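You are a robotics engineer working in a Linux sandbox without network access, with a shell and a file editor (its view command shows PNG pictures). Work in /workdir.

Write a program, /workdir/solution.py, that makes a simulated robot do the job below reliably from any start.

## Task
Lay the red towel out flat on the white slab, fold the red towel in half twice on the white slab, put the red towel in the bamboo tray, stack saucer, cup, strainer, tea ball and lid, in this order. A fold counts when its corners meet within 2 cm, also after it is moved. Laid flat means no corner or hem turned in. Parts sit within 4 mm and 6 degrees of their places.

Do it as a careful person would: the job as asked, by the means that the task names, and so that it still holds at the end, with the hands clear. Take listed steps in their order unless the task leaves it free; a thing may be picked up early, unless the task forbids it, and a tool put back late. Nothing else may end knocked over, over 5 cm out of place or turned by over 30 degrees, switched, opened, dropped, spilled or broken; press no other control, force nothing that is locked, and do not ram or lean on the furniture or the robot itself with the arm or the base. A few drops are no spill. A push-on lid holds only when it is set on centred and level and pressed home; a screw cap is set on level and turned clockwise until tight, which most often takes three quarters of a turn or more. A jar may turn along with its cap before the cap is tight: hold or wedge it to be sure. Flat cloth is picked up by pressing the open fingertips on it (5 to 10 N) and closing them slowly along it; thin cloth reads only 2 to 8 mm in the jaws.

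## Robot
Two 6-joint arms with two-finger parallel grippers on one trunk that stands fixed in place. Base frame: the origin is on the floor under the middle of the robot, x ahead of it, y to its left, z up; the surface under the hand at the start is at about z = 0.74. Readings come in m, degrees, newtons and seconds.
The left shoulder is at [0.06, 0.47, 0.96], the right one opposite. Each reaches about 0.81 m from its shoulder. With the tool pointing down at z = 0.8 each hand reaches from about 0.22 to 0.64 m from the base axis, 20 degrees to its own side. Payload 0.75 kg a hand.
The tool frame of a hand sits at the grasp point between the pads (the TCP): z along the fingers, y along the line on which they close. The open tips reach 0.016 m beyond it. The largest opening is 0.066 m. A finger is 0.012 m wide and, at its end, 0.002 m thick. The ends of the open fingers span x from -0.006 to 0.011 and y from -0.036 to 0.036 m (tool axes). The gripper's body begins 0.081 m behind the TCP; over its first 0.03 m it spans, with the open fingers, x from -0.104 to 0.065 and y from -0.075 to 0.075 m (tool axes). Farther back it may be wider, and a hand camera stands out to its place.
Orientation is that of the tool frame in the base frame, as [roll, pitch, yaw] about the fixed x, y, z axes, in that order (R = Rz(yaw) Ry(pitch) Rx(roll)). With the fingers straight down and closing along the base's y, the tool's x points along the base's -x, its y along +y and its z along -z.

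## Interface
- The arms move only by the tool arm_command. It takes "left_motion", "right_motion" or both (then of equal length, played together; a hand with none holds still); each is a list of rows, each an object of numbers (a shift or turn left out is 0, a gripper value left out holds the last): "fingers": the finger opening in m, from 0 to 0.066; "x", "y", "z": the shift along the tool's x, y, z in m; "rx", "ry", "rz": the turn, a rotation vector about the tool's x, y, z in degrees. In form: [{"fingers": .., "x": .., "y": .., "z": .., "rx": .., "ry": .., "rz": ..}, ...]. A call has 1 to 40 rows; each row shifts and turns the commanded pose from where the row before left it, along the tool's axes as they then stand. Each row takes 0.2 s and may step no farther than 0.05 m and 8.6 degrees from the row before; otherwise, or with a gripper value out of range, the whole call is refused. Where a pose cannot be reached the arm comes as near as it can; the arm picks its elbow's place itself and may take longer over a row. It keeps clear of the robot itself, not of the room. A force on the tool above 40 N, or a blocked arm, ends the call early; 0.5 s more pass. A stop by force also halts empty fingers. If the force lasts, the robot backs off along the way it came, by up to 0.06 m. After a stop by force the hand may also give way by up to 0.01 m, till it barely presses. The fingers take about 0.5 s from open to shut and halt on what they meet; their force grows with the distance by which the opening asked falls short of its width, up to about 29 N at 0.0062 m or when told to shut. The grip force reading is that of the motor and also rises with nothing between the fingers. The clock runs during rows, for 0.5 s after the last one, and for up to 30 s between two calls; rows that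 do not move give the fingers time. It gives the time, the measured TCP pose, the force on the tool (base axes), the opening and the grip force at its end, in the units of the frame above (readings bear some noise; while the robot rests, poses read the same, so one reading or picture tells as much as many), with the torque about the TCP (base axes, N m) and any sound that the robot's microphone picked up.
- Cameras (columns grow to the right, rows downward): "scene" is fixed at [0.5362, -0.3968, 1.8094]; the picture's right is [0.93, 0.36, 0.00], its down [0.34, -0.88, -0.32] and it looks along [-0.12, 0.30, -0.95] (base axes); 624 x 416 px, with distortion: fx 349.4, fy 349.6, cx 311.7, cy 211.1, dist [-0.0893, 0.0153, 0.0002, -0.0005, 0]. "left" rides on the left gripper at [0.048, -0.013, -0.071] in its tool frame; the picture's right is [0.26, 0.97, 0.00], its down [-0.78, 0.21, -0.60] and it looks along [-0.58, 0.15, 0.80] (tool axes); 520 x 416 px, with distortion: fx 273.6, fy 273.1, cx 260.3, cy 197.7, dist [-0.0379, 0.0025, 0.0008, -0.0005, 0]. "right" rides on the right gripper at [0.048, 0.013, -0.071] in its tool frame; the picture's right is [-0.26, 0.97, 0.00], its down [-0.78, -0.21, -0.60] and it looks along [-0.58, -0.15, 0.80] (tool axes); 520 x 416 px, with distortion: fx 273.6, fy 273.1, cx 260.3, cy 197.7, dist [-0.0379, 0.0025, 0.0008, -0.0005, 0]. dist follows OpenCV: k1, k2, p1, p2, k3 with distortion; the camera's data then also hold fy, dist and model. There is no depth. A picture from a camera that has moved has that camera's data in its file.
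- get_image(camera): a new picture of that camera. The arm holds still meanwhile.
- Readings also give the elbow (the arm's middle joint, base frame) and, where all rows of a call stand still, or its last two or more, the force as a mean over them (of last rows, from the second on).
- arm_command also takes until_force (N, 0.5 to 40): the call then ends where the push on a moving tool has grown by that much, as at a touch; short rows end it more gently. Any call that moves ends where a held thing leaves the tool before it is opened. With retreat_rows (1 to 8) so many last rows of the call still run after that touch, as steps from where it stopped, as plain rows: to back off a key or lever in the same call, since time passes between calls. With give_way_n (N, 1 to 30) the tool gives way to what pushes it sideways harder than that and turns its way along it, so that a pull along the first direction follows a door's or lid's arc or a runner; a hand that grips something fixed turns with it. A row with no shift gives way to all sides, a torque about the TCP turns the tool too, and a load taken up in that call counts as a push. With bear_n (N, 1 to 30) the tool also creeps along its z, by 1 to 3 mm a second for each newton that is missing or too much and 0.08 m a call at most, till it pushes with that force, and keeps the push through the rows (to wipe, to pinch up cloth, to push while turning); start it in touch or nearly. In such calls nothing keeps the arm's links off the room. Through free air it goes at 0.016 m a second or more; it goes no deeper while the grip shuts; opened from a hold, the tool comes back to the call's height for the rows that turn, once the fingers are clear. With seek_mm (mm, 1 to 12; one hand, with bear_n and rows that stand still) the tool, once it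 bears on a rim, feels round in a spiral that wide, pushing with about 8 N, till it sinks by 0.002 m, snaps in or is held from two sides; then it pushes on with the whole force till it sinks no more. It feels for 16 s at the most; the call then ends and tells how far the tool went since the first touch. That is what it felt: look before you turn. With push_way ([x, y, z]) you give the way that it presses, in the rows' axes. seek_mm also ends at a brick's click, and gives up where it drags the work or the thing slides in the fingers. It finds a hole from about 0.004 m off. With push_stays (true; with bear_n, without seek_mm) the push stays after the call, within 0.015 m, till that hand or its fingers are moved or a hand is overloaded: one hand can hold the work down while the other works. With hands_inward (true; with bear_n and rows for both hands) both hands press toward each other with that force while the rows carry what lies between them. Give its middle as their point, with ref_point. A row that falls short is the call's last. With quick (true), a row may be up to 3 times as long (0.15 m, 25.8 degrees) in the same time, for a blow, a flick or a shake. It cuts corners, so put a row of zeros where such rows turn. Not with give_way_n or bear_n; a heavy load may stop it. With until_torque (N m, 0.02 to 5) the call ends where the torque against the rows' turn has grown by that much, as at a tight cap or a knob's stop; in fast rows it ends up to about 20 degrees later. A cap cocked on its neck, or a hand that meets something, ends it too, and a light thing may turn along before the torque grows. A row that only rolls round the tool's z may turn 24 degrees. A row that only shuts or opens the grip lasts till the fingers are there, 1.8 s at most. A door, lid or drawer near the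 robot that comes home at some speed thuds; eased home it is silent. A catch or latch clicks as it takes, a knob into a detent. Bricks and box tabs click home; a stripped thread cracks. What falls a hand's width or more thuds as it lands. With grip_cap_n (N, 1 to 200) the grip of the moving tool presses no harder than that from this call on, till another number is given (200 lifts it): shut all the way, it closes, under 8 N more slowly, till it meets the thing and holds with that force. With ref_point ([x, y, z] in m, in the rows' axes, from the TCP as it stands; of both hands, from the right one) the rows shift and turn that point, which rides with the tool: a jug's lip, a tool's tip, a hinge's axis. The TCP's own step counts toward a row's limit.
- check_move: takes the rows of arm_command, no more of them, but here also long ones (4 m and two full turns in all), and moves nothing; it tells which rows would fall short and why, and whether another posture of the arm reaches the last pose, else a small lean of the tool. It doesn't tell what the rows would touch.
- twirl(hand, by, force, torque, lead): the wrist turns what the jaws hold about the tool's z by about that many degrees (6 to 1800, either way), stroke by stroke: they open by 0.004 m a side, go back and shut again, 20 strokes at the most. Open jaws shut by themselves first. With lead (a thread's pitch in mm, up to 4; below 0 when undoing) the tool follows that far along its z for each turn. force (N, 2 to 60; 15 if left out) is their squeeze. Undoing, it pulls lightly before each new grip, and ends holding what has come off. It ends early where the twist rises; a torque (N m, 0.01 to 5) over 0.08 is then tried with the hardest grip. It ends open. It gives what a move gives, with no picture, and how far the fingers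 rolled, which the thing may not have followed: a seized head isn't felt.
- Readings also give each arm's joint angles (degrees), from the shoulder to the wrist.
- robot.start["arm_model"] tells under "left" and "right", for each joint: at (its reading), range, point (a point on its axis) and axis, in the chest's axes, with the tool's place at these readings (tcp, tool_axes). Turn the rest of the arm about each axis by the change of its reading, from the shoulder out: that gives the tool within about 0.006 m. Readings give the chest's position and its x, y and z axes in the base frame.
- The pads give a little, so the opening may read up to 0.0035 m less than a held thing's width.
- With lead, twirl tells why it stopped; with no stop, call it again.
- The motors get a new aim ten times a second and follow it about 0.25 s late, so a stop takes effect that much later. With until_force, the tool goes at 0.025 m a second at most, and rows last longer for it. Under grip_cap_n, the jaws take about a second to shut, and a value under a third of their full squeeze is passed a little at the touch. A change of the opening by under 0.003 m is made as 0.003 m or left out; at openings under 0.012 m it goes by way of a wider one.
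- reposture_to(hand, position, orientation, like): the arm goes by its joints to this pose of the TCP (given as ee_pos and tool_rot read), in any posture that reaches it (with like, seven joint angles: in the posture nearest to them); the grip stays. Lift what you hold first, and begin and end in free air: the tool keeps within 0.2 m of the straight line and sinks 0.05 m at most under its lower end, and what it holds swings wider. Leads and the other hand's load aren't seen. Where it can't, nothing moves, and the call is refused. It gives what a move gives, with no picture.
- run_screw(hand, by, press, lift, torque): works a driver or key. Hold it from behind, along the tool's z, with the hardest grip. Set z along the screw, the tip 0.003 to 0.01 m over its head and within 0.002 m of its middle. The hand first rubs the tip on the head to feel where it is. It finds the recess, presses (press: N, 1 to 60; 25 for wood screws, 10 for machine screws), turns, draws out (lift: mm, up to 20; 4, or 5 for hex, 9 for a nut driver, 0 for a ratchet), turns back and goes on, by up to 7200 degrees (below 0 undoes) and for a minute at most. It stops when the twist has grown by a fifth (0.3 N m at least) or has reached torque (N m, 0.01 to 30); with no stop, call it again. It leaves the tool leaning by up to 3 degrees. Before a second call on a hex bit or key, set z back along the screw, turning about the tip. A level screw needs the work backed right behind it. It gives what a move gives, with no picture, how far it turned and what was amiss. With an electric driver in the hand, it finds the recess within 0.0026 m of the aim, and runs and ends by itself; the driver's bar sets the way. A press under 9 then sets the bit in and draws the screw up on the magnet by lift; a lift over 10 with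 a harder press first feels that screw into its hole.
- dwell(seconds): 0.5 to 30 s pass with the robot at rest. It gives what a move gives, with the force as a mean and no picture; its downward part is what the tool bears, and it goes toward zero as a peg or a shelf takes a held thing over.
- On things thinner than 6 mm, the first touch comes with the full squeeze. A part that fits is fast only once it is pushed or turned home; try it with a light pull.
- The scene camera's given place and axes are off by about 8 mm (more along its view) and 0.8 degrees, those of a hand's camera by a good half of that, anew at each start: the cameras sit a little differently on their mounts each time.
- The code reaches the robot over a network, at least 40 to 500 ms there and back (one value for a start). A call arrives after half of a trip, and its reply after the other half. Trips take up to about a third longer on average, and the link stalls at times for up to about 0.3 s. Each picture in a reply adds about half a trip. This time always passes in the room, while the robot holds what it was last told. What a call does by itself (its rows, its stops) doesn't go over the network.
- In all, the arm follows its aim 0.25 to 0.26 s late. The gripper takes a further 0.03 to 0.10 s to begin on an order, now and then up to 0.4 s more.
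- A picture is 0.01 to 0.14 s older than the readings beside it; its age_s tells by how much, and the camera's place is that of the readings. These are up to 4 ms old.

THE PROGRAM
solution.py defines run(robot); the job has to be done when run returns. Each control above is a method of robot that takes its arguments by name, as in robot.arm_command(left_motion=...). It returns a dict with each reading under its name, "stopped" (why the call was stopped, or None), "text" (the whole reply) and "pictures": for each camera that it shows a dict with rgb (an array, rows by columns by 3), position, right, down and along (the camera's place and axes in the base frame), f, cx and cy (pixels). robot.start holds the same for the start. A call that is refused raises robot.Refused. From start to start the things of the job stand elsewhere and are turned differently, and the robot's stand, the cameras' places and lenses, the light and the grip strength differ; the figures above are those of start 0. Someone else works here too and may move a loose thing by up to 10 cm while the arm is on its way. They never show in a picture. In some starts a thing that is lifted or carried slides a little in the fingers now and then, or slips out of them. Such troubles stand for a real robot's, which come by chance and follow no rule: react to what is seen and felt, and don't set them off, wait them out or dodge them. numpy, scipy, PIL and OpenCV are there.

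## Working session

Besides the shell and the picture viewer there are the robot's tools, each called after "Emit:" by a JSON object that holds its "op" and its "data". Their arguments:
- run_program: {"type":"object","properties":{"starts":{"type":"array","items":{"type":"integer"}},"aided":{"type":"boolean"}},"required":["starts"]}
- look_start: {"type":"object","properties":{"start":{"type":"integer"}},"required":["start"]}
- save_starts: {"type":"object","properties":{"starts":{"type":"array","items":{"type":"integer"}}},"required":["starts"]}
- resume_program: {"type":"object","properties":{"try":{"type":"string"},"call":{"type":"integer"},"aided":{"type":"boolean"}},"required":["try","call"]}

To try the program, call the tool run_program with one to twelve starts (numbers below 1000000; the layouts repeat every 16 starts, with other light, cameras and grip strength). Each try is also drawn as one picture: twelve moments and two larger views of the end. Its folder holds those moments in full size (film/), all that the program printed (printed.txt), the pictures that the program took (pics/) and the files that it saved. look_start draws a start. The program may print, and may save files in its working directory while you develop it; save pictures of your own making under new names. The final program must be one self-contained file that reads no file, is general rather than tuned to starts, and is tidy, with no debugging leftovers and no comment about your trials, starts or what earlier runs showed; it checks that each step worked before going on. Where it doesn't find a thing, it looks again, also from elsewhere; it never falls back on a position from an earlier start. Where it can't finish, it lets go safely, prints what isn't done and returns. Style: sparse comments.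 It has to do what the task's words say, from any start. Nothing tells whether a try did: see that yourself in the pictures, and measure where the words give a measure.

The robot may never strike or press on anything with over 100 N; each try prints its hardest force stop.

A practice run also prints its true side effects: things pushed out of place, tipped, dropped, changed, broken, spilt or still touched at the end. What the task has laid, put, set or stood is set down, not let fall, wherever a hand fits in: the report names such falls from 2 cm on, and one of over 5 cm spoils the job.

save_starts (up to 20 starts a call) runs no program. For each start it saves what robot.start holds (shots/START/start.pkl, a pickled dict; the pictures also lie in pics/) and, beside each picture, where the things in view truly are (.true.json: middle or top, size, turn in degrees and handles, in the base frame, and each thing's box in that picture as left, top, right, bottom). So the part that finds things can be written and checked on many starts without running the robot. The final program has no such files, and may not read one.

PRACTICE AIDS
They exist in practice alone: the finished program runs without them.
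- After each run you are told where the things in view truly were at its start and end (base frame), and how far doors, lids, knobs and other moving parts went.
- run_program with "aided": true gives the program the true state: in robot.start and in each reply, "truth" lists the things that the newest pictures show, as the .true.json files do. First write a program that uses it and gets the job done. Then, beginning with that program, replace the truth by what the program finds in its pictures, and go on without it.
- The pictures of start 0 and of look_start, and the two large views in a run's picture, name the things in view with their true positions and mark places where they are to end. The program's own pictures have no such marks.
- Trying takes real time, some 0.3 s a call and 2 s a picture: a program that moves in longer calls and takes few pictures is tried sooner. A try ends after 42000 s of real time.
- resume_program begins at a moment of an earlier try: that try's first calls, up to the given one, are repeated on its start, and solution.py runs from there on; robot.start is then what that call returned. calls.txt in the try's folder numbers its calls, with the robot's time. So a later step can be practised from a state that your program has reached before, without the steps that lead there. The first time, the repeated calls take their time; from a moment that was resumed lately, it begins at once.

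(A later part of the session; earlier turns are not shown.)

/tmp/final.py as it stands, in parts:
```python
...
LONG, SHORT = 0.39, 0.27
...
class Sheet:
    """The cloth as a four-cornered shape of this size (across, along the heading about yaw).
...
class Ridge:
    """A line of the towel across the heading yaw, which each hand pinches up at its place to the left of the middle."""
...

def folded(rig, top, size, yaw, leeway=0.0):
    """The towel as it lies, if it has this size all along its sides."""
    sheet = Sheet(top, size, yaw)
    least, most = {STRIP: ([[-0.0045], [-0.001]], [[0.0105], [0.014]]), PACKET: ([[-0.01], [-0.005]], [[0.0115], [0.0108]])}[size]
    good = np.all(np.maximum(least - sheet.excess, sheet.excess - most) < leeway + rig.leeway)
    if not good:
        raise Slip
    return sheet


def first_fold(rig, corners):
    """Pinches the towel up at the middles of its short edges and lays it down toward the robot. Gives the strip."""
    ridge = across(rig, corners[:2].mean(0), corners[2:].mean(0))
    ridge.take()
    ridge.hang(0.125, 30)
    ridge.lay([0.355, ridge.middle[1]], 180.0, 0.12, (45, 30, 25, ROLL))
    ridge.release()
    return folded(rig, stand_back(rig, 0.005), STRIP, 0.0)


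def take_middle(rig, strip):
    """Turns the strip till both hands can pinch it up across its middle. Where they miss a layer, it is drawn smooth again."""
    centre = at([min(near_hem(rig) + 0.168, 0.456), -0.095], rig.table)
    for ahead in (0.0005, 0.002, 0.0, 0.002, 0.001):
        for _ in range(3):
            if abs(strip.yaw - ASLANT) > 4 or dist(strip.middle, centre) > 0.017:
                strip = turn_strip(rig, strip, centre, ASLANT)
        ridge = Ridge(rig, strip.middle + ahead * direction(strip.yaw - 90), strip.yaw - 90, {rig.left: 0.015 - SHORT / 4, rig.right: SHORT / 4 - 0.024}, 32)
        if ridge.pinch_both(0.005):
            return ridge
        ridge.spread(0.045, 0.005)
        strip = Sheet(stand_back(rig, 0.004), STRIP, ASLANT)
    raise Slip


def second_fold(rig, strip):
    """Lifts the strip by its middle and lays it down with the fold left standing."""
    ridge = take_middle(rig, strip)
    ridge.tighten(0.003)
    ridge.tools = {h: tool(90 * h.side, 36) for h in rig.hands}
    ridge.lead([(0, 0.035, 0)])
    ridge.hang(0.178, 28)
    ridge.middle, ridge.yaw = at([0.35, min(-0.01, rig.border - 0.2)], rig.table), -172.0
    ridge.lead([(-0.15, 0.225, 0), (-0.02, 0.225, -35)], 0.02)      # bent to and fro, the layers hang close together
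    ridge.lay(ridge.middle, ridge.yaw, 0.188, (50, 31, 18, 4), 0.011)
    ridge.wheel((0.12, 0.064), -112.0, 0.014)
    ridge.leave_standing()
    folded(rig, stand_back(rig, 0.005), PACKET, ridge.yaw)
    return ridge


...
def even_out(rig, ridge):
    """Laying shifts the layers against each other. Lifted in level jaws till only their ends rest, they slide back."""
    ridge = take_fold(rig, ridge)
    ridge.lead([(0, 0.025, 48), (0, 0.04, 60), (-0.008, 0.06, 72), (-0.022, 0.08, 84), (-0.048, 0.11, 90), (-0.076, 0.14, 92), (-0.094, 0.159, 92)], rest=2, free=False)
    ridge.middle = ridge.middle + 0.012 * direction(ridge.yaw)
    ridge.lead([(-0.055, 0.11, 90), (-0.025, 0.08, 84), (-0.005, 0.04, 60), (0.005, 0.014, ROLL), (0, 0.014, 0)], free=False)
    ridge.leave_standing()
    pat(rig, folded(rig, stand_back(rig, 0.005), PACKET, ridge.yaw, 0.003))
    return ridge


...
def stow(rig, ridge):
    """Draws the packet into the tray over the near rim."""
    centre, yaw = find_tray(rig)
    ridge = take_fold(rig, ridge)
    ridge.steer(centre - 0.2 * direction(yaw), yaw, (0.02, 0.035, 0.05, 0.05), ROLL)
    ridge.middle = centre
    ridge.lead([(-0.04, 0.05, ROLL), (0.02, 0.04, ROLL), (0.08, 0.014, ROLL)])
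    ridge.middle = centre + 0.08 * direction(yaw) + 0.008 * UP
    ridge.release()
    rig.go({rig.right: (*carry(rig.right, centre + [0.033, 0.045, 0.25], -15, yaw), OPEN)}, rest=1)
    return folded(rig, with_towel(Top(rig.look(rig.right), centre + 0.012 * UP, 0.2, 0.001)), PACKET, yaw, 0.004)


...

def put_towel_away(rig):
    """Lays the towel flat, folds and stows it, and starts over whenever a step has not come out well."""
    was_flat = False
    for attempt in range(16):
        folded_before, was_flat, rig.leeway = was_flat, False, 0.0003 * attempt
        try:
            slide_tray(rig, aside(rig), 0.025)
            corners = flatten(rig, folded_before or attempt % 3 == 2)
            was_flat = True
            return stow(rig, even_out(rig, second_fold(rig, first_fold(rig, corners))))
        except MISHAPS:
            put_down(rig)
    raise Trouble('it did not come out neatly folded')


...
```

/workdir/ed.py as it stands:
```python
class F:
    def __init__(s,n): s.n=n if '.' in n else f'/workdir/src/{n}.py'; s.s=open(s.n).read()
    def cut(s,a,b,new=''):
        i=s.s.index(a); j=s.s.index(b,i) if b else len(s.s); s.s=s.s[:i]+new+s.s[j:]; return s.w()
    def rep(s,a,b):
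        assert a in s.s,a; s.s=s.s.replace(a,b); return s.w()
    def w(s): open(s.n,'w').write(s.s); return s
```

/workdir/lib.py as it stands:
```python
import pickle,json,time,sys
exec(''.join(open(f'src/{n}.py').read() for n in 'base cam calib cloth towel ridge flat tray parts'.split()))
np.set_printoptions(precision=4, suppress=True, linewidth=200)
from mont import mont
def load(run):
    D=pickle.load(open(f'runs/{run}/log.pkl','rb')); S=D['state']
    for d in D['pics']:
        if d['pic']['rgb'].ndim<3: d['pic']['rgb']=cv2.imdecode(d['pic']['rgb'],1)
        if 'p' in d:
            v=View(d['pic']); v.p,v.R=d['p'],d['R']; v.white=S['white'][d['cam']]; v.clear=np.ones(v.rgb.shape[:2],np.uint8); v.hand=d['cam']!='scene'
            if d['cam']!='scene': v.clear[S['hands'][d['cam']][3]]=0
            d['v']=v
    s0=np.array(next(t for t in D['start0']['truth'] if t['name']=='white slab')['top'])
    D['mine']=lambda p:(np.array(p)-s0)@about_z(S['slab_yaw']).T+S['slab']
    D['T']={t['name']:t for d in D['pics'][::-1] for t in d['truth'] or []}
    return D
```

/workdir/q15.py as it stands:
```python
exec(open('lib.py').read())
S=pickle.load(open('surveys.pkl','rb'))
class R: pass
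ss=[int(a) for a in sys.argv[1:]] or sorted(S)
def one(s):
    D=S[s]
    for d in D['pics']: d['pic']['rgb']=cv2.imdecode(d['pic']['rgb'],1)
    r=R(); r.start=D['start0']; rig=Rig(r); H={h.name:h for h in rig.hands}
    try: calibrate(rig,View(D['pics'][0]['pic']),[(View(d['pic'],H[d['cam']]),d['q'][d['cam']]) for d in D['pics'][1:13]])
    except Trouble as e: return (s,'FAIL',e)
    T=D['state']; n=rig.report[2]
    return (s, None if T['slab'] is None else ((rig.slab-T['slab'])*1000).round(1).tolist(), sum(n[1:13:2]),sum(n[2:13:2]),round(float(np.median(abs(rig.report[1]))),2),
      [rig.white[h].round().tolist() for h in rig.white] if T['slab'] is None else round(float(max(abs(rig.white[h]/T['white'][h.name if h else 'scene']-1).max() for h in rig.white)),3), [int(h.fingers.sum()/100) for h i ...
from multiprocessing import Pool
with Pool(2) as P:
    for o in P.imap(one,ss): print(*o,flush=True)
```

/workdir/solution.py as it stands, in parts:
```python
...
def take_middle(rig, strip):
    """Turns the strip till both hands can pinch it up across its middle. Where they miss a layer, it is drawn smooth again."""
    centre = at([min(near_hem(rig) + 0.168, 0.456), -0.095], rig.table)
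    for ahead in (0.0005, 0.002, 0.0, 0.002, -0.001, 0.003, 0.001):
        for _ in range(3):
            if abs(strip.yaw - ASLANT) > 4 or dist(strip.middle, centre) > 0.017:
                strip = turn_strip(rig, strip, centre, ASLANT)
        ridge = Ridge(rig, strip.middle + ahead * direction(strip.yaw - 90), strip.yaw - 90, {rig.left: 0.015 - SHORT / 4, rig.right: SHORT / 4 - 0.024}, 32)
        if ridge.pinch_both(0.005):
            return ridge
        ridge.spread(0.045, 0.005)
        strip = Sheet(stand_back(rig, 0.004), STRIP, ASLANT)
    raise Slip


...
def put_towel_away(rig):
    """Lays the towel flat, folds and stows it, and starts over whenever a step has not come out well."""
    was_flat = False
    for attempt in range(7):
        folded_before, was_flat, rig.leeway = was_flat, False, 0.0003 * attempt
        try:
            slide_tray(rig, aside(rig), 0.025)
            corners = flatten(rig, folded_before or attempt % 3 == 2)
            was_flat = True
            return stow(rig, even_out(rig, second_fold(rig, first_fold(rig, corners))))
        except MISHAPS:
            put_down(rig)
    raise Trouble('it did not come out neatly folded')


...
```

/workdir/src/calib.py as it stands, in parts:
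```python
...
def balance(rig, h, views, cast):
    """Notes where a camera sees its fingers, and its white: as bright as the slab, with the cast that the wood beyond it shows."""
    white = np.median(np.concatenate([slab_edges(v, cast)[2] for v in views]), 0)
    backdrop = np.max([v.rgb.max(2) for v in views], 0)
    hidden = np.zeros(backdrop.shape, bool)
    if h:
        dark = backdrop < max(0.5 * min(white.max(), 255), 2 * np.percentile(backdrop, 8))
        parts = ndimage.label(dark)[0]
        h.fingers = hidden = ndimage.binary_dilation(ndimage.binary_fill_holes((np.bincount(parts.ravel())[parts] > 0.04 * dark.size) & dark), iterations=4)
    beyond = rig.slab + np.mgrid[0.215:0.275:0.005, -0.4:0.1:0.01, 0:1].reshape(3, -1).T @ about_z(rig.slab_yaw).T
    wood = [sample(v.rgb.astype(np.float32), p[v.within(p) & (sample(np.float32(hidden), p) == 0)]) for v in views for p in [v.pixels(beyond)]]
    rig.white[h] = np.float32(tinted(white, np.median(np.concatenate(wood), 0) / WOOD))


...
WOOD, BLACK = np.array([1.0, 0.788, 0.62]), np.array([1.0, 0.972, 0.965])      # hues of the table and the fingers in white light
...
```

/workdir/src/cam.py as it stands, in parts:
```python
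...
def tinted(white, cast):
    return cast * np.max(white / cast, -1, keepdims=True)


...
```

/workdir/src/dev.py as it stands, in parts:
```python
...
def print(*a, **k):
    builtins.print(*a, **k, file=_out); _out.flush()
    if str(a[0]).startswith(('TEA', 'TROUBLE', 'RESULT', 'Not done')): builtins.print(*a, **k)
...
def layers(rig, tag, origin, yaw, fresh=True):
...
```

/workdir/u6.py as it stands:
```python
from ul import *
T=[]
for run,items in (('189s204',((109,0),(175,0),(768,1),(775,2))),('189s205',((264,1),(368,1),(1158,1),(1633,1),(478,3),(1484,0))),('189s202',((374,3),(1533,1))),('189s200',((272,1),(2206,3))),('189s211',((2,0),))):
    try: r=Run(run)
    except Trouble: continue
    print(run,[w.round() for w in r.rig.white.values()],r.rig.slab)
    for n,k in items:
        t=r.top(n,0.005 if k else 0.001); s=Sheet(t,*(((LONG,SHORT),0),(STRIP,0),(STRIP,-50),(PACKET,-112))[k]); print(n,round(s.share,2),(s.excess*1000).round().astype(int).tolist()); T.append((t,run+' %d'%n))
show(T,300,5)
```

```bash
cd /workdir && python3 - <<'E'
from ed import *
f=F('fold')
f.cut("def folded(","def first_fold",'''def folded(rig, top, size, yaw, lengthwise, crosswise):
    """The towel as it lies, if all along its sides its excess over this size keeps within these bounds."""
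    sheet = Sheet(top, size, yaw)
    print('CHECK', (sheet.excess * 1000).round().astype(int).tolist()); t = layers(rig, 'FOLD', sheet.middle, sheet.yaw, False) #D
    for excess, (least, most) in zip(sheet.excess, (lengthwise, crosswise)):
        if max(least - excess.min(), excess.max() - most) > rig.leeway:
            raise Slip
    return sheet


''')
f.rep("STRIP, 0.0)","STRIP, 0.0, (-0.012, 0.0105), (-0.001, 0.014))")
f.rep("PACKET, ridge.yaw)","PACKET, ridge.yaw, (-0.01, 0.0115), (-0.005, 0.0108))")
f.rep("PACKET, ridge.yaw, 0.003)","PACKET, ridge.yaw, (-0.013, 0.0145), (-0.008, 0.0138))")
f.rep("PACKET, yaw, 0.004)","PACKET, yaw, (-0.014, 0.0105), (-0.007, 0.0105))")
f.rep("for ahead in (0.0005, 0.002, 0.0, 0.002, -0.001, 0.003, 0.001):","for ahead, over in ((0.0005, 0), (0.002, 0), (0, 0.003), (0.002, -0.003), (-0.001, -0.004), (0.003, 0.004)):")
f.rep("{rig.left: 0.015 - SHORT / 4, rig.right: SHORT / 4 - 0.024}, 32)","places, 32)")
f.rep("        ridge = Ridge(rig, strip.middle + ahead","        places = {rig.left: over + 0.015 - SHORT / 4, rig.right: over + SHORT / 4 - 0.024}\n        ridge = Ridge(rig, strip.middle + ahead")
m=F('main')
m.rep("def put_towel_away(rig):","PATIENCE = 2700     # seconds after which the towel is not begun anew\n\n\ndef put_towel_away(rig):")
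m.rep("range(7):\n        if rig.last['clock'] > LIMIT: break #D\n","range(20):\n        if rig.last['clock'] > PATIENCE:\n            break\n")
m.rep("0.0003 * attempt","0.0002 * attempt")
E
python3 final.py; wc -l solution.py; cat src/base.py; grep -n -i "force" runs/189*201*/calls.txt | head -5; ls runs | tail -13
```

```text
2127 lines; longest 168 ; prints: ["print(f'Not done: {what} ({reason}).')"]
2126 solution.py
from functools import cached_property

import numpy as np
import cv2
from scipy import ndimage
from scipy.spatial.transform import Rotation as Rot

TIP = np.array([0.003, 0.0, 0.016])     # middle of the fingertips, tool axes
UPPER, FORE, WRIST = np.array([0.0595, 0.0, 0.3]), 0.3, 0.2
LOW = np.radians([-170, -100, 24, -170, 16, -172])
HIGH = np.radians([170, 68, 174, 170, 123, 172])
EASY = np.array([0, 0, 1, 0, 1.0, 0])
BAND = np.radians([0.12, 0.7, 0.4, 0.25, 0.22, 0.15])      # how far friction holds a joint behind its order
STIFF = np.array([45.0, 160, 140, 12, 35, 12])              # N m a radian
BODY_BALLS = [(x, y, -0.089, 0.017) for x in (-0.014, 0.014) for y in (-0.06, -0.03, 0, 0.03, 0.06)] + \
             [(-0.085, 0, -0.115, 0.031), (-0.045, 0, -0.125, 0.02), (0, 0, -0.125, 0.032), (0, 0, -0.16, 0.032)]
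FINGER_BALLS = [(0.003, 0.001, 0.011, 0.006), (0.002, 0.005, -0.004, 0.011), (0.001, 0.008, -0.027, 0.018), (0, 0.008, -0.055, 0.027)]
SHUT_FINGERS = np.array([(x, s * y, z) for s in (-1, 1) for xs, y, z in (((-2, 9), 4, 16), ((-12, 14), 17, -14), ((-28, 26), 42, -45)) for x in xs]) / 1000
OPEN = 0.066
SLAB = (0.4, 0.5)
UP = np.array([0.0, 0.0, 1.0])


class Trouble(Exception):
    pass


class Slip(Exception):
    pass


MISHAPS = (Slip, Trouble, ValueError, IndexError, TypeError, cv2.error)     # the last ones come of pictures that show too little


# ---------------------------------------------------------------- geometry

def unit(v):
    v = np.asarray(v, float)
    return v / max(np.linalg.norm(v), 1e-9)


def dist(a, b):
    return float(np.linalg.norm(np.asarray(a)[:2] - np.asarray(b)[:2]))


def heading(v):
    return np.degrees(np.arctan2(v[1], v[0]))


def direction(deg):
    return np.array([np.cos(np.radians(deg)), np.sin(np.radians(deg)), 0.0])


def wrap(angle, period=360.0):
    return (angle + period / 2) % period - period / 2


def at(p, z):
    return np.array([p[0], p[1], z], float)


def about_y(a):
    c, s = np.cos(a), np.sin(a)
    return np.array([[c, 0, s], [0, 1, 0], [-s, 0, c]])


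def about_z(a):
    c, s = np.cos(a), np.sin(a)
    return np.array([[c, -s, 0], [s, c, 0], [0, 0, 1]])


def turned(vector):
    return cv2.Rodrigues(np.array(vector, float))[0]


def turn_between(Ra, Rb):
    return Rot.from_matrix(Ra.T @ Rb).as_rotvec()


def tool(yaw, tilt=0.0, spin=0.0):
    """Fingers down, leaning by tilt toward the heading yaw and closing across it, then spun about their own axis."""
    return about_z(np.radians(yaw)) @ about_y(np.radians(180 - tilt)) @ about_z(np.radians(spin))


# ---------------------------------------------------------------- arms

class Hand:
    """Poses are those of the fingertips' middle; joint vectors are in radians, without the offsets the motors don't see."""

    def __init__(self, name, start):
        self.name, self.side = name, 1.0 if name == 'left' else -1.0
        self.shoulder = np.array(start['chest position'], float) + start['arm_model'][name]['point'][1]
        self.offset, self.shift = np.zeros(6), np.zeros(3)
        self.mount = self.load = None
        self.read(start)
        self.order = self.aim = self.slack = self.q

    def links(self, q):
        upper = about_z(q[0]) @ about_y(q[1])
        fore = upper @ about_y(q[2])
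        R = fore @ about_z(q[3]) @ about_y(q[4]) @ about_z(q[5])
        elbow = self.shoulder + self.shift + upper @ UPPER
        wrist = elbow + FORE * fore[:, 2]
        return elbow, wrist, wrist + WRIST * R[:, 2], R

    def forward(self, q):
        _, _, tcp, R = self.links(q)
        return tcp + R @ TIP, R

    def inverse(self, tip, R, near):
        w = tip - R @ TIP - WRIST * R[:, 2] - self.shoulder - self.shift
        upper, crook = np.linalg.norm(UPPER), np.arctan2(UPPER[0], UPPER[2])
        bend = np.arccos(np.clip((w @ w - upper ** 2 - FORE ** 2) / (2 * upper * FORE), -1, 1))
        rise = np.arctan2(np.hypot(w[0], w[1]), w[2]) - np.arctan2(FORE * np.sin(bend), upper + FORE * np.cos(bend))
        arm = [np.arctan2(w[1], w[0]), rise - crook, bend + crook]
        M = (about_z(arm[0]) @ about_y(arm[1] + arm[2])).T @ R
        a, b, c = np.arctan2(M[1, 2], M[0, 2]), np.arccos(np.clip(M[2, 2], -1, 1)), np.arctan2(M[2, 1], -M[2, 0])
        return near + wrap(np.array(arm + [a, b, c]) - near, 2 * np.pi)

    def read(self, reply):
        n, s = self.name, -self.side
        j = reply[n + '_joint angles']
        R = Rot.from_euler('xyz', reply[n + '_tool_rot'], degrees=True).as_matrix()
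        rough = np.radians([s * j[0], j[1], j[3], s * j[4], j[5], s * j[6]])
        fine = self.inverse(reply[n + '_ee_pos'] + self.shift + R @ TIP, R, rough)
        self.q = fine if np.abs(fine - rough).max() < 0.01 else rough
        self.gap, self.grip = reply[n + '_finger_gap'], reply[n + '_grip_force']
        self.force = np.array(reply[n + '_ft_force'], float) #D

    def order_for(self, aim, gain=1.0):
        """The order that brings the joints to aim: friction holds each a dead band behind its order, at slack."""
        change = aim - self.slack
        moves = np.abs(change) > 0.15 * BAND
        self.slack = np.where(moves, self.slack + change, self.slack)
        self.order = np.where(moves, self.slack + np.sign(change) * BAND - (1 - gain) * change, self.order)
        self.aim = aim
        return self.order

    def row(self, a, b):
        (_, _, p, R), (_, _, p2, R2) = self.links(a), self.links(b)
        return [*map(float, R.T @ (p2 - p)), *map(float, np.degrees(turn_between(R, R2)))]

    def pushing(self, q, force):
        """The aim at which the soft joints push with this force where the fingertips are held up at q."""
        tip = self.forward(q)[0]
        return q + np.array([(self.forward(q + 1e-4 * e)[0] - tip) @ force for e in np.eye(6)]) / 1e-4 / STIFF

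    @property
    def pose(self):
        return self.forward(self.q + self.offset)

    @property
    def tip(self):
        return self.pose[0]

    @property
    def goal(self):
        return self.forward(self.aim + self.offset)

    def bearing(self, p):
        return heading(np.asarray(p)[:2] - self.shoulder[:2])

    def reaches(self, tip, R, spare=0.0):
        q = self.inverse(np.asarray(tip, float), R, EASY)
        return bool(np.all(q > LOW + np.radians(spare)) and np.all(q < HIGH - np.radians(spare)))

    def tilt_for(self, tip, yaw, wish=0.0):
        """The tilt nearest to wish with which tip is reached with ease, or None."""
        tilts = sorted(np.arange(-45.0, 80.0), key=lambda t: abs(t - wish))
        return next((t for t in tilts if self.reaches(tip, tool(yaw, t), 4)), None)

    def lean(self, tip, yaw=None, wish=0.0):
        yaw = self.bearing(tip) if yaw is None else yaw
        tilt = self.tilt_for(tip, yaw, wish)
        if tilt is None:
            raise Trouble(f'the {self.name} hand does not reach {np.round(tip, 2)}')
        return tool(yaw, tilt)

    def ease(self, tip, R, spare=4.0):
        """R, leant toward or away from the shoulder by as little as the reach needs."""
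        axis = np.cross(direction(self.bearing(tip)), UP)
        for tilt in sorted(np.radians(np.arange(-60.0, 80.0, 2)), key=abs):
            if self.reaches(tip, turned(tilt * axis) @ R, spare):
                return turned(tilt * axis) @ R
        raise Trouble(f'the {self.name} hand does not reach {np.round(tip, 2)}')

    def balls(self, tip, R, gap=OPEN):
        """Centres and radii of balls that fill the hand and the forearm."""
        fingers = [(x, s * (gap / 2 + y), z, r) for s in (-1, 1) for x, y, z, r in FINGER_BALLS]
        own = np.array(BODY_BALLS + fingers + [(0.05, -0.013 * self.side, -0.073, 0.017)])
        elbow, wrist, tcp, _ = self.links(self.inverse(np.asarray(tip, float), R, EASY))
        return np.r_[tcp + own[:, :3] @ R.T, np.linspace(wrist, elbow, 7)], np.r_[own[:, 3], [0.035] * 7]


def space(a, b):
    """Least distance between two sets of balls."""
    return float((np.linalg.norm(a[0][:, None] - b[0], axis=2) - a[1][:, None] - b[1]).min())


class Rig:
    def __init__(self, robot):
        self.robot = robot
        self.left, self.right = Hand('left', robot.start), Hand('right', robot.start)
        self.hands = (self.left, self.right)
        self.last = robot.start
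        self.table = 0.74
        self.scene = self.slab = self.slab_yaw = self.border = self.tray_home = None
        self.white, self.leeway = {}, 0.0

    def command(self, **arguments):
        """True if all rows were played."""
        try:
            self.last = self.robot.arm_command(**arguments)
        except self.robot.Refused:
            print('!! refused', sys.exc_info()[1]) #D
            return False
        for h in self.hands:
            h.read(self.last)
        return not (self.last['stopped'] or 'short by' in self.last['text'])

    def spacing(self, steps):
        states = {h: steps.get(h, (h.q, None)) for h in self.hands}
        return space(*(h.balls(*h.forward(q + h.offset), opening or h.gap) for h, (q, opening) in states.items()))

    def send(self, tracks, free=True, gain=1.0, **options):
        """tracks: hand -> [(joints, opening)], one a row. True if all rows were played."""
        rows, longest = {h: [] for h in tracks}, np.array([0.045, 7.8]) * (3.28 if options.get('quick') else 1)
        if min(self.spacing(dict(zip(tracks, steps))) for steps in zip(*tracks.values())) < min(self.spacing({}) - 0.004, 0):
            raise Trouble('the hands would meet')
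        for steps in zip(*tracks.values()):
            before = {h: h.order for h in tracks}
            moves = {h: h.order_for(aim, gain) - before[h] for h, (aim, _) in zip(tracks, steps)}
            for n in range(1, 200):
                parts = [[h.row(before[h] + moves[h] * k / n, before[h] + moves[h] * (k + 1) / n) for k in range(n)] for h in tracks]
                if np.all(np.linalg.norm(np.reshape(parts, (-1, 2, 3)), axis=2) < longest):
                    break
            for h, own, (_, opening) in zip(tracks, parts, steps):
                grip = {} if opening is None else {'fingers': float(np.clip(opening, 0, OPEN))}
                rows[h] += [dict(zip(('x', 'y', 'z', 'rx', 'ry', 'rz'), row), **grip) for row in own]
        played = all(self.command(**{h.name + '_motion': r[k:k + 40] for h, r in rows.items()}, **options) for k in range(0, len(rows[h]), 40))
        for h in tracks:
            if not played:
                h.order = h.aim = h.slack = h.q
            elif free:
                h.order, h.slack = h.order + h.q - h.slack, h.q
        return played

    def go(self, goals, step=0.03, turn=6.0, rest=0, press=0.0, slant=0.0, **options):
        """goals: hand -> (tip, rotation, opening) or a list of such; None keeps a value. The hands move together."""
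        goals = {h: g if isinstance(g, list) else [g] for h, g in goals.items()}
        tracks = {h: [] for h in goals}
        now = {h: h.goal for h in goals}
        for k in range(len(next(iter(goals.values())))):
            legs, n = {}, 1
            for h, g in goals.items():
                tip, R, opening = (tuple(g[k]) + (None, None))[:3]
                tip, R = now[h][0] if tip is None else np.asarray(tip, float), now[h][1] if R is None else R
                legs[h] = (*now[h], tip, turn_between(now[h][1], R), opening)
                n = max(n, np.linalg.norm(tip - now[h][0]) / step, np.degrees(np.linalg.norm(legs[h][3])) / turn)
                now[h] = (tip, R)
            n = int(np.ceil(n - 1e-6))
            for h, (a, Ra, b, w, opening) in legs.items():
                for i in range(1, n + 1):
                    near, tip = (tracks[h][-1][0] if tracks[h] else h.aim) + h.offset, a + (b - a) * i / n
                    q = h.inverse(tip, h.ease(tip, Ra @ turned(w * i / n), 0), near)
                    tracks[h].append((q - h.offset, opening))
        if press:
            tracks, options['free'] = {h: [(h.pushing(q, press * (slant - UP)), opening) for q, opening in t] for h, t in tracks.items()}, False
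        return self.send({h: t + [t[-1]] * rest for h, t in tracks.items()}, **options)

    def settle(self, hands, within=0.0015, tries=3, height=None):
        """Repeats the last aim till the fingertips are there, within that much aside and that height."""
        for _ in range(tries):
            off = [h for h in hands if dist(h.tip, h.goal[0]) > within or abs(h.tip[2] - h.goal[0][2]) > (height or within)]
            if off:
                self.send({h: [(h.aim, None)] * 2 for h in off}, gain=0.5)

    def fingers(self, hands, opening, **options):
        """Moves only the fingers, and waits till they stand."""
        for _ in range(6):
            before = [h.gap for h in hands]
            self.command(**{h.name + '_motion': [{'fingers': float(opening)}] for h in hands}, **options)
            if all(abs(h.gap - gap) < 0.0004 or abs(h.gap - opening) < 0.001 for h, gap in zip(hands, before)):
                break

    def picture(self, camera):
        return self.robot.get_image(camera=camera)['pictures'][camera]

    def look(self, hand=None):
        return self.place(View(self.picture(hand.name if hand else 'scene'), hand))

    def place(self, view):
        hand = view.hand
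        if self.scene is None:
            return view
        view.white = self.white[hand]
        view.clear = np.ones(view.rgb.shape[:2], np.uint8)
        if hand:
            _, _, tcp, R = hand.links(hand.q + hand.offset)
            view.p, view.R = tcp + R @ hand.mount[0], R @ hand.mount[1]
            if hand.gap > 0.02:
                view.clear[hand.fingers] = 0
            else:
                cv2.fillConvexPoly(view.clear, cv2.convexHull(view.pixels(tcp + SHUT_FINGERS @ R.T).astype(np.int32)), 0)
        else:
            view.p, view.R = self.scene
        return view
188_start139
189_start200
189_start201
189_start202
189_start203
189_start204
189_start205
189_start206
189_start207
189_start208
189_start209
189_start210
189_start211
```

```bash
cd /workdir && time OMP_NUM_THREADS=1 OPENBLAS_NUM_THREADS=1 timeout 75 python3 q15.py | cut -c1-90
```

```text
0 [-0.0, -0.1, 0.7] 21 19 0.09 0.039 [555, 615]
1 [-0.1, 0.0, -0.0] 18 20 0.14 0.043 [578, 644]
2 [-0.0, -0.1, -0.1] 20 18 0.09 0.03 [643, 589]
3 [-0.0, 0.0, -0.0] 20 19 0.1 0.035 [614, 515]
4 [-0.0, 0.1, 0.1] 18 19 0.11 0.02 [625, 544]
5 [0.0, -0.1, -0.1] 19 18 0.08 0.07 [543, 634]
6 [0.0, 0.1, -0.1] 20 20 0.09 0.042 [599, 589]
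7 [-0.0, 0.1, 0.1] 20 20 0.12 0.036 [585, 576]
8 [0.0, 0.0, 0.1] 18 19 0.11 0.062 [552, 621]
9 [0.0, -0.1, 0.0] 18 20 0.11 0.047 [588, 564]
10 [-0.0, 0.0, -0.0] 18 18 0.1 0.065 [542, 595]
11 [-0.1, 0.3, 0.0] 21 21 0.09 0.059 [569, 565]
12 [-0.0, 0.0, 1.2] 19 16 0.1 0.063 [595, 597]
13 [0.0, -0.0, 0.1] 22 20 0.1 0.02 [521, 650]
14 [0.0, 0.0, -0.0] 21 20 0.11 0.04 [646, 605]
15 [-0.0, -0.0, -0.0] 22 17 0.13 0.06 [599, 572]
16 [0.0, -0.1, 0.0] 21 20 0.11 0.049 [558, 618]
17 [0.3, 0.2, 0.4] 17 19 0.15 0.021 [600, 644]
18 [0.0, 0.1, 0.1] 20 20 0.09 0.047 [614, 589]
19 [0.0, -0.1, 0.1] 20 19 0.11 0.029 [636, 660]
20 [-0.0, -0.1, -0.0] 18 19 0.11 0.034 [568, 682]
21 [-0.1, -0.4, 0.6] 21 19 0.09 0.024 [603, 597]
22 [0.0, 0.1, 0.1] 20 21 0.11 0.03 [575, 603]
23 [-0.0, -0.1, -0.1] 21 20 0.11 0.035 [580, 556]
32 [0.0, -0.0, -0.1] 21 20 0.1 0.061 [549, 585]
33 [0.0, 0.0, 0.1] 18 19 0.13 0.029 [545, 646]
34 [-0.0, -0.0, 0.0] 20 21 0.1 0.054 [574, 595]
35 [-0.0, -0.2, 0.1] 20 19 0.12 0.054 [625, 613]
36 [0.0, 0.1, -0.1] 18 18 0.1 0.075 [570, 558]
37 [-0.1, -0.1, 0.0] 20 18 0.09 0.034 [616, 626]
38 [-0.0, 0.2, 0.2] 21 20 0.09 0.036 [579, 584]
39 [-0.1, 0.1, 0.0] 20 20 0.12 0.029 [571, 642]
40 [0.0, -0.1, -0.1] 19 20 0.11 0.036 [559, 589]
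41 [-0.0, 0.0, -0.0] 18 20 0.11 0.024 [618, 630]
42 [0.0, -0.2, -0.0] 19 18 0.1 0.07 [557, 588]
43 [0.1, 0.1, -0.0] 21 21 0.13 0.037 [574, 576]
44 [0.3, 0.6, -0.3] 19 16 0.09 0.109 [542, 645]
45 [-0.1, -0.1, 0.0] 22 20 0.12 0.064 [634, 629]
46 [-0.2, -0.1, 0.3] 20 20 0.09 0.037 [568, 652]
47 [-0.0, 0.1, 0.6] 22 17 0.09 0.053 [570, 563]
48 [-0.0, 0.0, -0.0] 21 19 0.08 0.033 [605, 596]
49 [-0.1, 0.1, 0.1] 18 19 0.15 0.075 [568, 589]
50 [-0.0, 0.2, -0.1] 20 19 0.09 0.046 [582, 556]
51 [0.0, -0.1, -0.1] 20 18 0.09 0.099 [539, 595]
52 [-0.1, 0.1, 0.1] 19 18 0.1 0.033 [598, 631]
53 [-0.0, -0.0, -0.0] 19 18 0.09 0.013 [564, 613]
54 [-0.0, 0.1, -0.1] 20 20 0.13 0.033 [565, 619]
55 [-0.0, 0.0, -0.0] 20 20 0.1 0.049 [594, 654]
56 [-0.1, -0.1, -0.1] 18 20 0.11 0.037 [697, 552]
57 [0.0, 0.0, 0.0] 18 20 0.09 0.045 [536, 595]
58 [-0.1, -0.2, 0.3] 18 17 0.08 0.05 [598, 620]
59 [-0.0, -0.0, 0.1] 21 21 0.11 0.062 [570, 642]
60 [-0.0, -0.1, 0.0] 20 15 0.11 0.045 [580, 550]
61 [0.1, -0.4, -0.1] 22 21 0.12 0.041 [588, 631]
62 [0.1, 0.0, 0.0] 21 20 0.11 0.041 [608, 555]
63 [0.0, -0.0, -0.1] 21 17 0.1 0.035 [586, 608]
64 [-0.0, 0.0, -0.0] 21 20 0.1 0.026 [639, 591]
65 [0.0, 0.1, -0.0] 17 19 0.14 0.05 [576, 594]
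66 [0.0, 0.1, -0.0] 20 19 0.1 0.159 [564, 604]
67 [0.1, 0.0, -0.1] 19 19 0.12 0.047 [543, 584]
68 [0.0, -0.1, 0.0] 18 18 0.09 0.094 [620, 663]
69 [0.0, 0.0, -0.0] 20 19 0.11 0.046 [648, 594]
70 [-0.0, -0.0, 0.1] 21 20 0.09 0.061 [589, 554]
71 [0.0, 0.0, -0.1] 21 20 0.1 0.033 [645, 606]
72 [-0.0, 0.1, 0.1] 20 20 0.11 0.054 [593, 591]
73 [-0.0, 0.2, -0.0] 19 20 0.1 0.059 [609, 587]
74 [0.1, -0.1, 0.0] 18 18 0.09 0.062 [564, 582]
75 [-0.0, -0.1, -0.1] 21 21 0.11 0.019 [607, 526]
76 [0.0, 0.1, 0.5] 19 17 0.1 0.094 [549, 570]
77 [0.1, 0.5, 0.0] 22 20 0.14 0.064 [630, 660]
78 [0.1, -0.1, -0.0] 20 21 0.1 0.092 [604, 599]
79 [0.1, -0.2, -0.0] 22 16 0.11 0.04 [621, 594]
80 [-0.0, -0.0, 0.2] 21 19 0.09 0.074 [665, 598]
81 [0.3, -0.2, -0.1] 19 19 0.15 0.036 [634, 633]
82 [-0.0, 0.0, 0.0] 20 21 0.09 0.025 [625, 575]
83 [0.0, -0.1, -0.0] 21 19 0.12 0.045 [553, 566]
84 [0.0, 0.1, -0.1] 18 18 0.09 0.075 [599, 607]
85 [-0.0, -0.3, 0.1] 20 19 0.12 0.054 [618, 589]
86 [0.0, -0.1, 0.0] 20 20 0.1 0.035 [595, 603]
87 [0.0, 0.4, -0.0] 21 20 0.11 0.039 [554, 547]
88 [-0.0, 0.0, -0.1] 18 20 0.11 0.037 [572, 666]
89 [-0.0, 0.1, 0.1] 18 20 0.1 0.046 [588, 573]
90 [-0.1, -0.1, 0.2] 18 17 0.11 0.052 [623, 586]
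91 [0.0, -0.0, 0.2] 21 21 0.12 0.062 [577, 623]
92 [-0.1, -0.3, 1.9] 19 17 0.11 0.036 [567, 625]
93 [0.1, 0.1, -0.1] 22 21 0.13 0.01 [557, 541]
94 [-0.0, -0.0, 0.0] 20 21 0.1 0.041 [612, 594]
95 [0.0, 0.2, -0.1] 21 16 0.1 0.044 [639, 633]
96 [-0.1, 0.1, -0.1] 21 20 0.11 0.03 [594, 584]
97 [-0.2, -0.5, -0.3] 18 19 0.18 0.151 [578, 552]
98 [0.0, 0.0, -0.1] 20 20 0.09 0.039 [526, 595]
real	1m15.035s
user	0m0.419s
sys	0m0.394s
```

```bash
cd /workdir && python3 - <<'E'
from ed import *
f=F('calib')
f.rep('"""Notes where a camera sees its fingers, and its white: as bright as the slab, with the cast that the wood beyond it shows."""','"""Notes where a camera sees its fingers, and its white. If the slab is overexposed, the wood beyond it tells the colour cast."""')
f.rep("np.float32(tinted(white, np.median(np.concatenate(wood), 0) / WOOD))","np.float32(white if white.max() < 245 else tinted(white, np.median(np.concatenate(wood), 0) / WOOD))")
E
python3 final.py; timeout 60 python3 u6.py; cp solution.py old/final_v2.py
```

```text
2127 lines; longest 168 ; prints: ["print(f'Not done: {what} ({reason}).')"]
189s204 [array([262., 251., 239.], dtype=float32), array([213., 194., 175.], dtype=float32), array([217., 202., 191.], dtype=float32)] [0.453  0.0834 0.7407]
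109 0.83 [[-105, -41, -38, -35, -32, -31, -30], [4, 0, -6, -18, -30, -39, -42]]
175 0.86 [[-33, -33, -33, -36, -38, -45, -47], [7, 4, 2, 0, -4, -7, -10]]
768 1.02 [[1, 1, 1, 0, 1, 0, 1], [2, 4, 4, 4, 5, 4, 4]]
775 1.05 [[1, 2, 1, 0, 5, 3, 8], [8, 11, 10, 10, 10, 9, 9]]
189s205 [array([179., 179., 174.], dtype=float32), array([157., 153., 147.], dtype=float32), array([159., 155., 152.], dtype=float32)] [0.5052 0.0277 0.7414]
264 0.97 [[-2, -7, -7, -7, -7, -5, -11], [4, 5, 6, 6, 6, 6, 8]]
368 1.06 [[5, 3, 5, 6, 7, 6, 5], [5, 8, 8, 8, 8, 6, 8]]
1158 0.97 [[2, -7, -8, -5, -7, -7, -9], [4, 6, 6, 8, 8, 6, 7]]
1633 0.98 [[-1, -7, -5, -4, -4, -7, -9], [4, 3, 6, 8, 8, 7, 6]]
478 1.07 [[-2, 6, 5, 8, 8, 8, 8], [8, 8, 8, 7, 4, 4, 2]]
1484 1.01 [[-5, 3, 3, -1, 6, -1, -6], [1, 0, 0, 4, 3, 4, 3]]
189s202 [array([241., 222., 199.], dtype=float32), array([199., 184., 172.], dtype=float32), array([202., 183., 167.], dtype=float32)] [ 0.4527 -0.0227  0.7398]
374 1.04 [[0, 4, 4, 2, 1, -2, -4], [2, 4, 6, 6, 7, 8, 10]]
1533 0.98 [[1, -3, -3, -9, -8, -9, -1], [7, 8, 8, 8, 9, 8, 10]]
189s200 [array([199., 200., 194.], dtype=float32), array([229., 218., 214.], dtype=float32), array([195., 190., 183.], dtype=float32)] [ 0.5067 -0.0731  0.7391]
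272 1.06 [[5, 3, 3, 3, 5, 5, 5], [6, 8, 6, 8, 8, 9, 10]]
2206 1.07 [[9, 9, 4, 3, 3, 4, 6], [7, 4, 6, 6, 8, 11, 12]]
189s211 [array([216., 206., 198.], dtype=float32), array([259., 307., 344.], dtype=float32), array([203., 198., 196.], dtype=float32)] [ 0.4494 -0.02    0.7399]
2 0.22 [[-129, -121, -134, -156, -179, -148, -152], [-183, -184, -192, -205, -191, -194, -199]]
```

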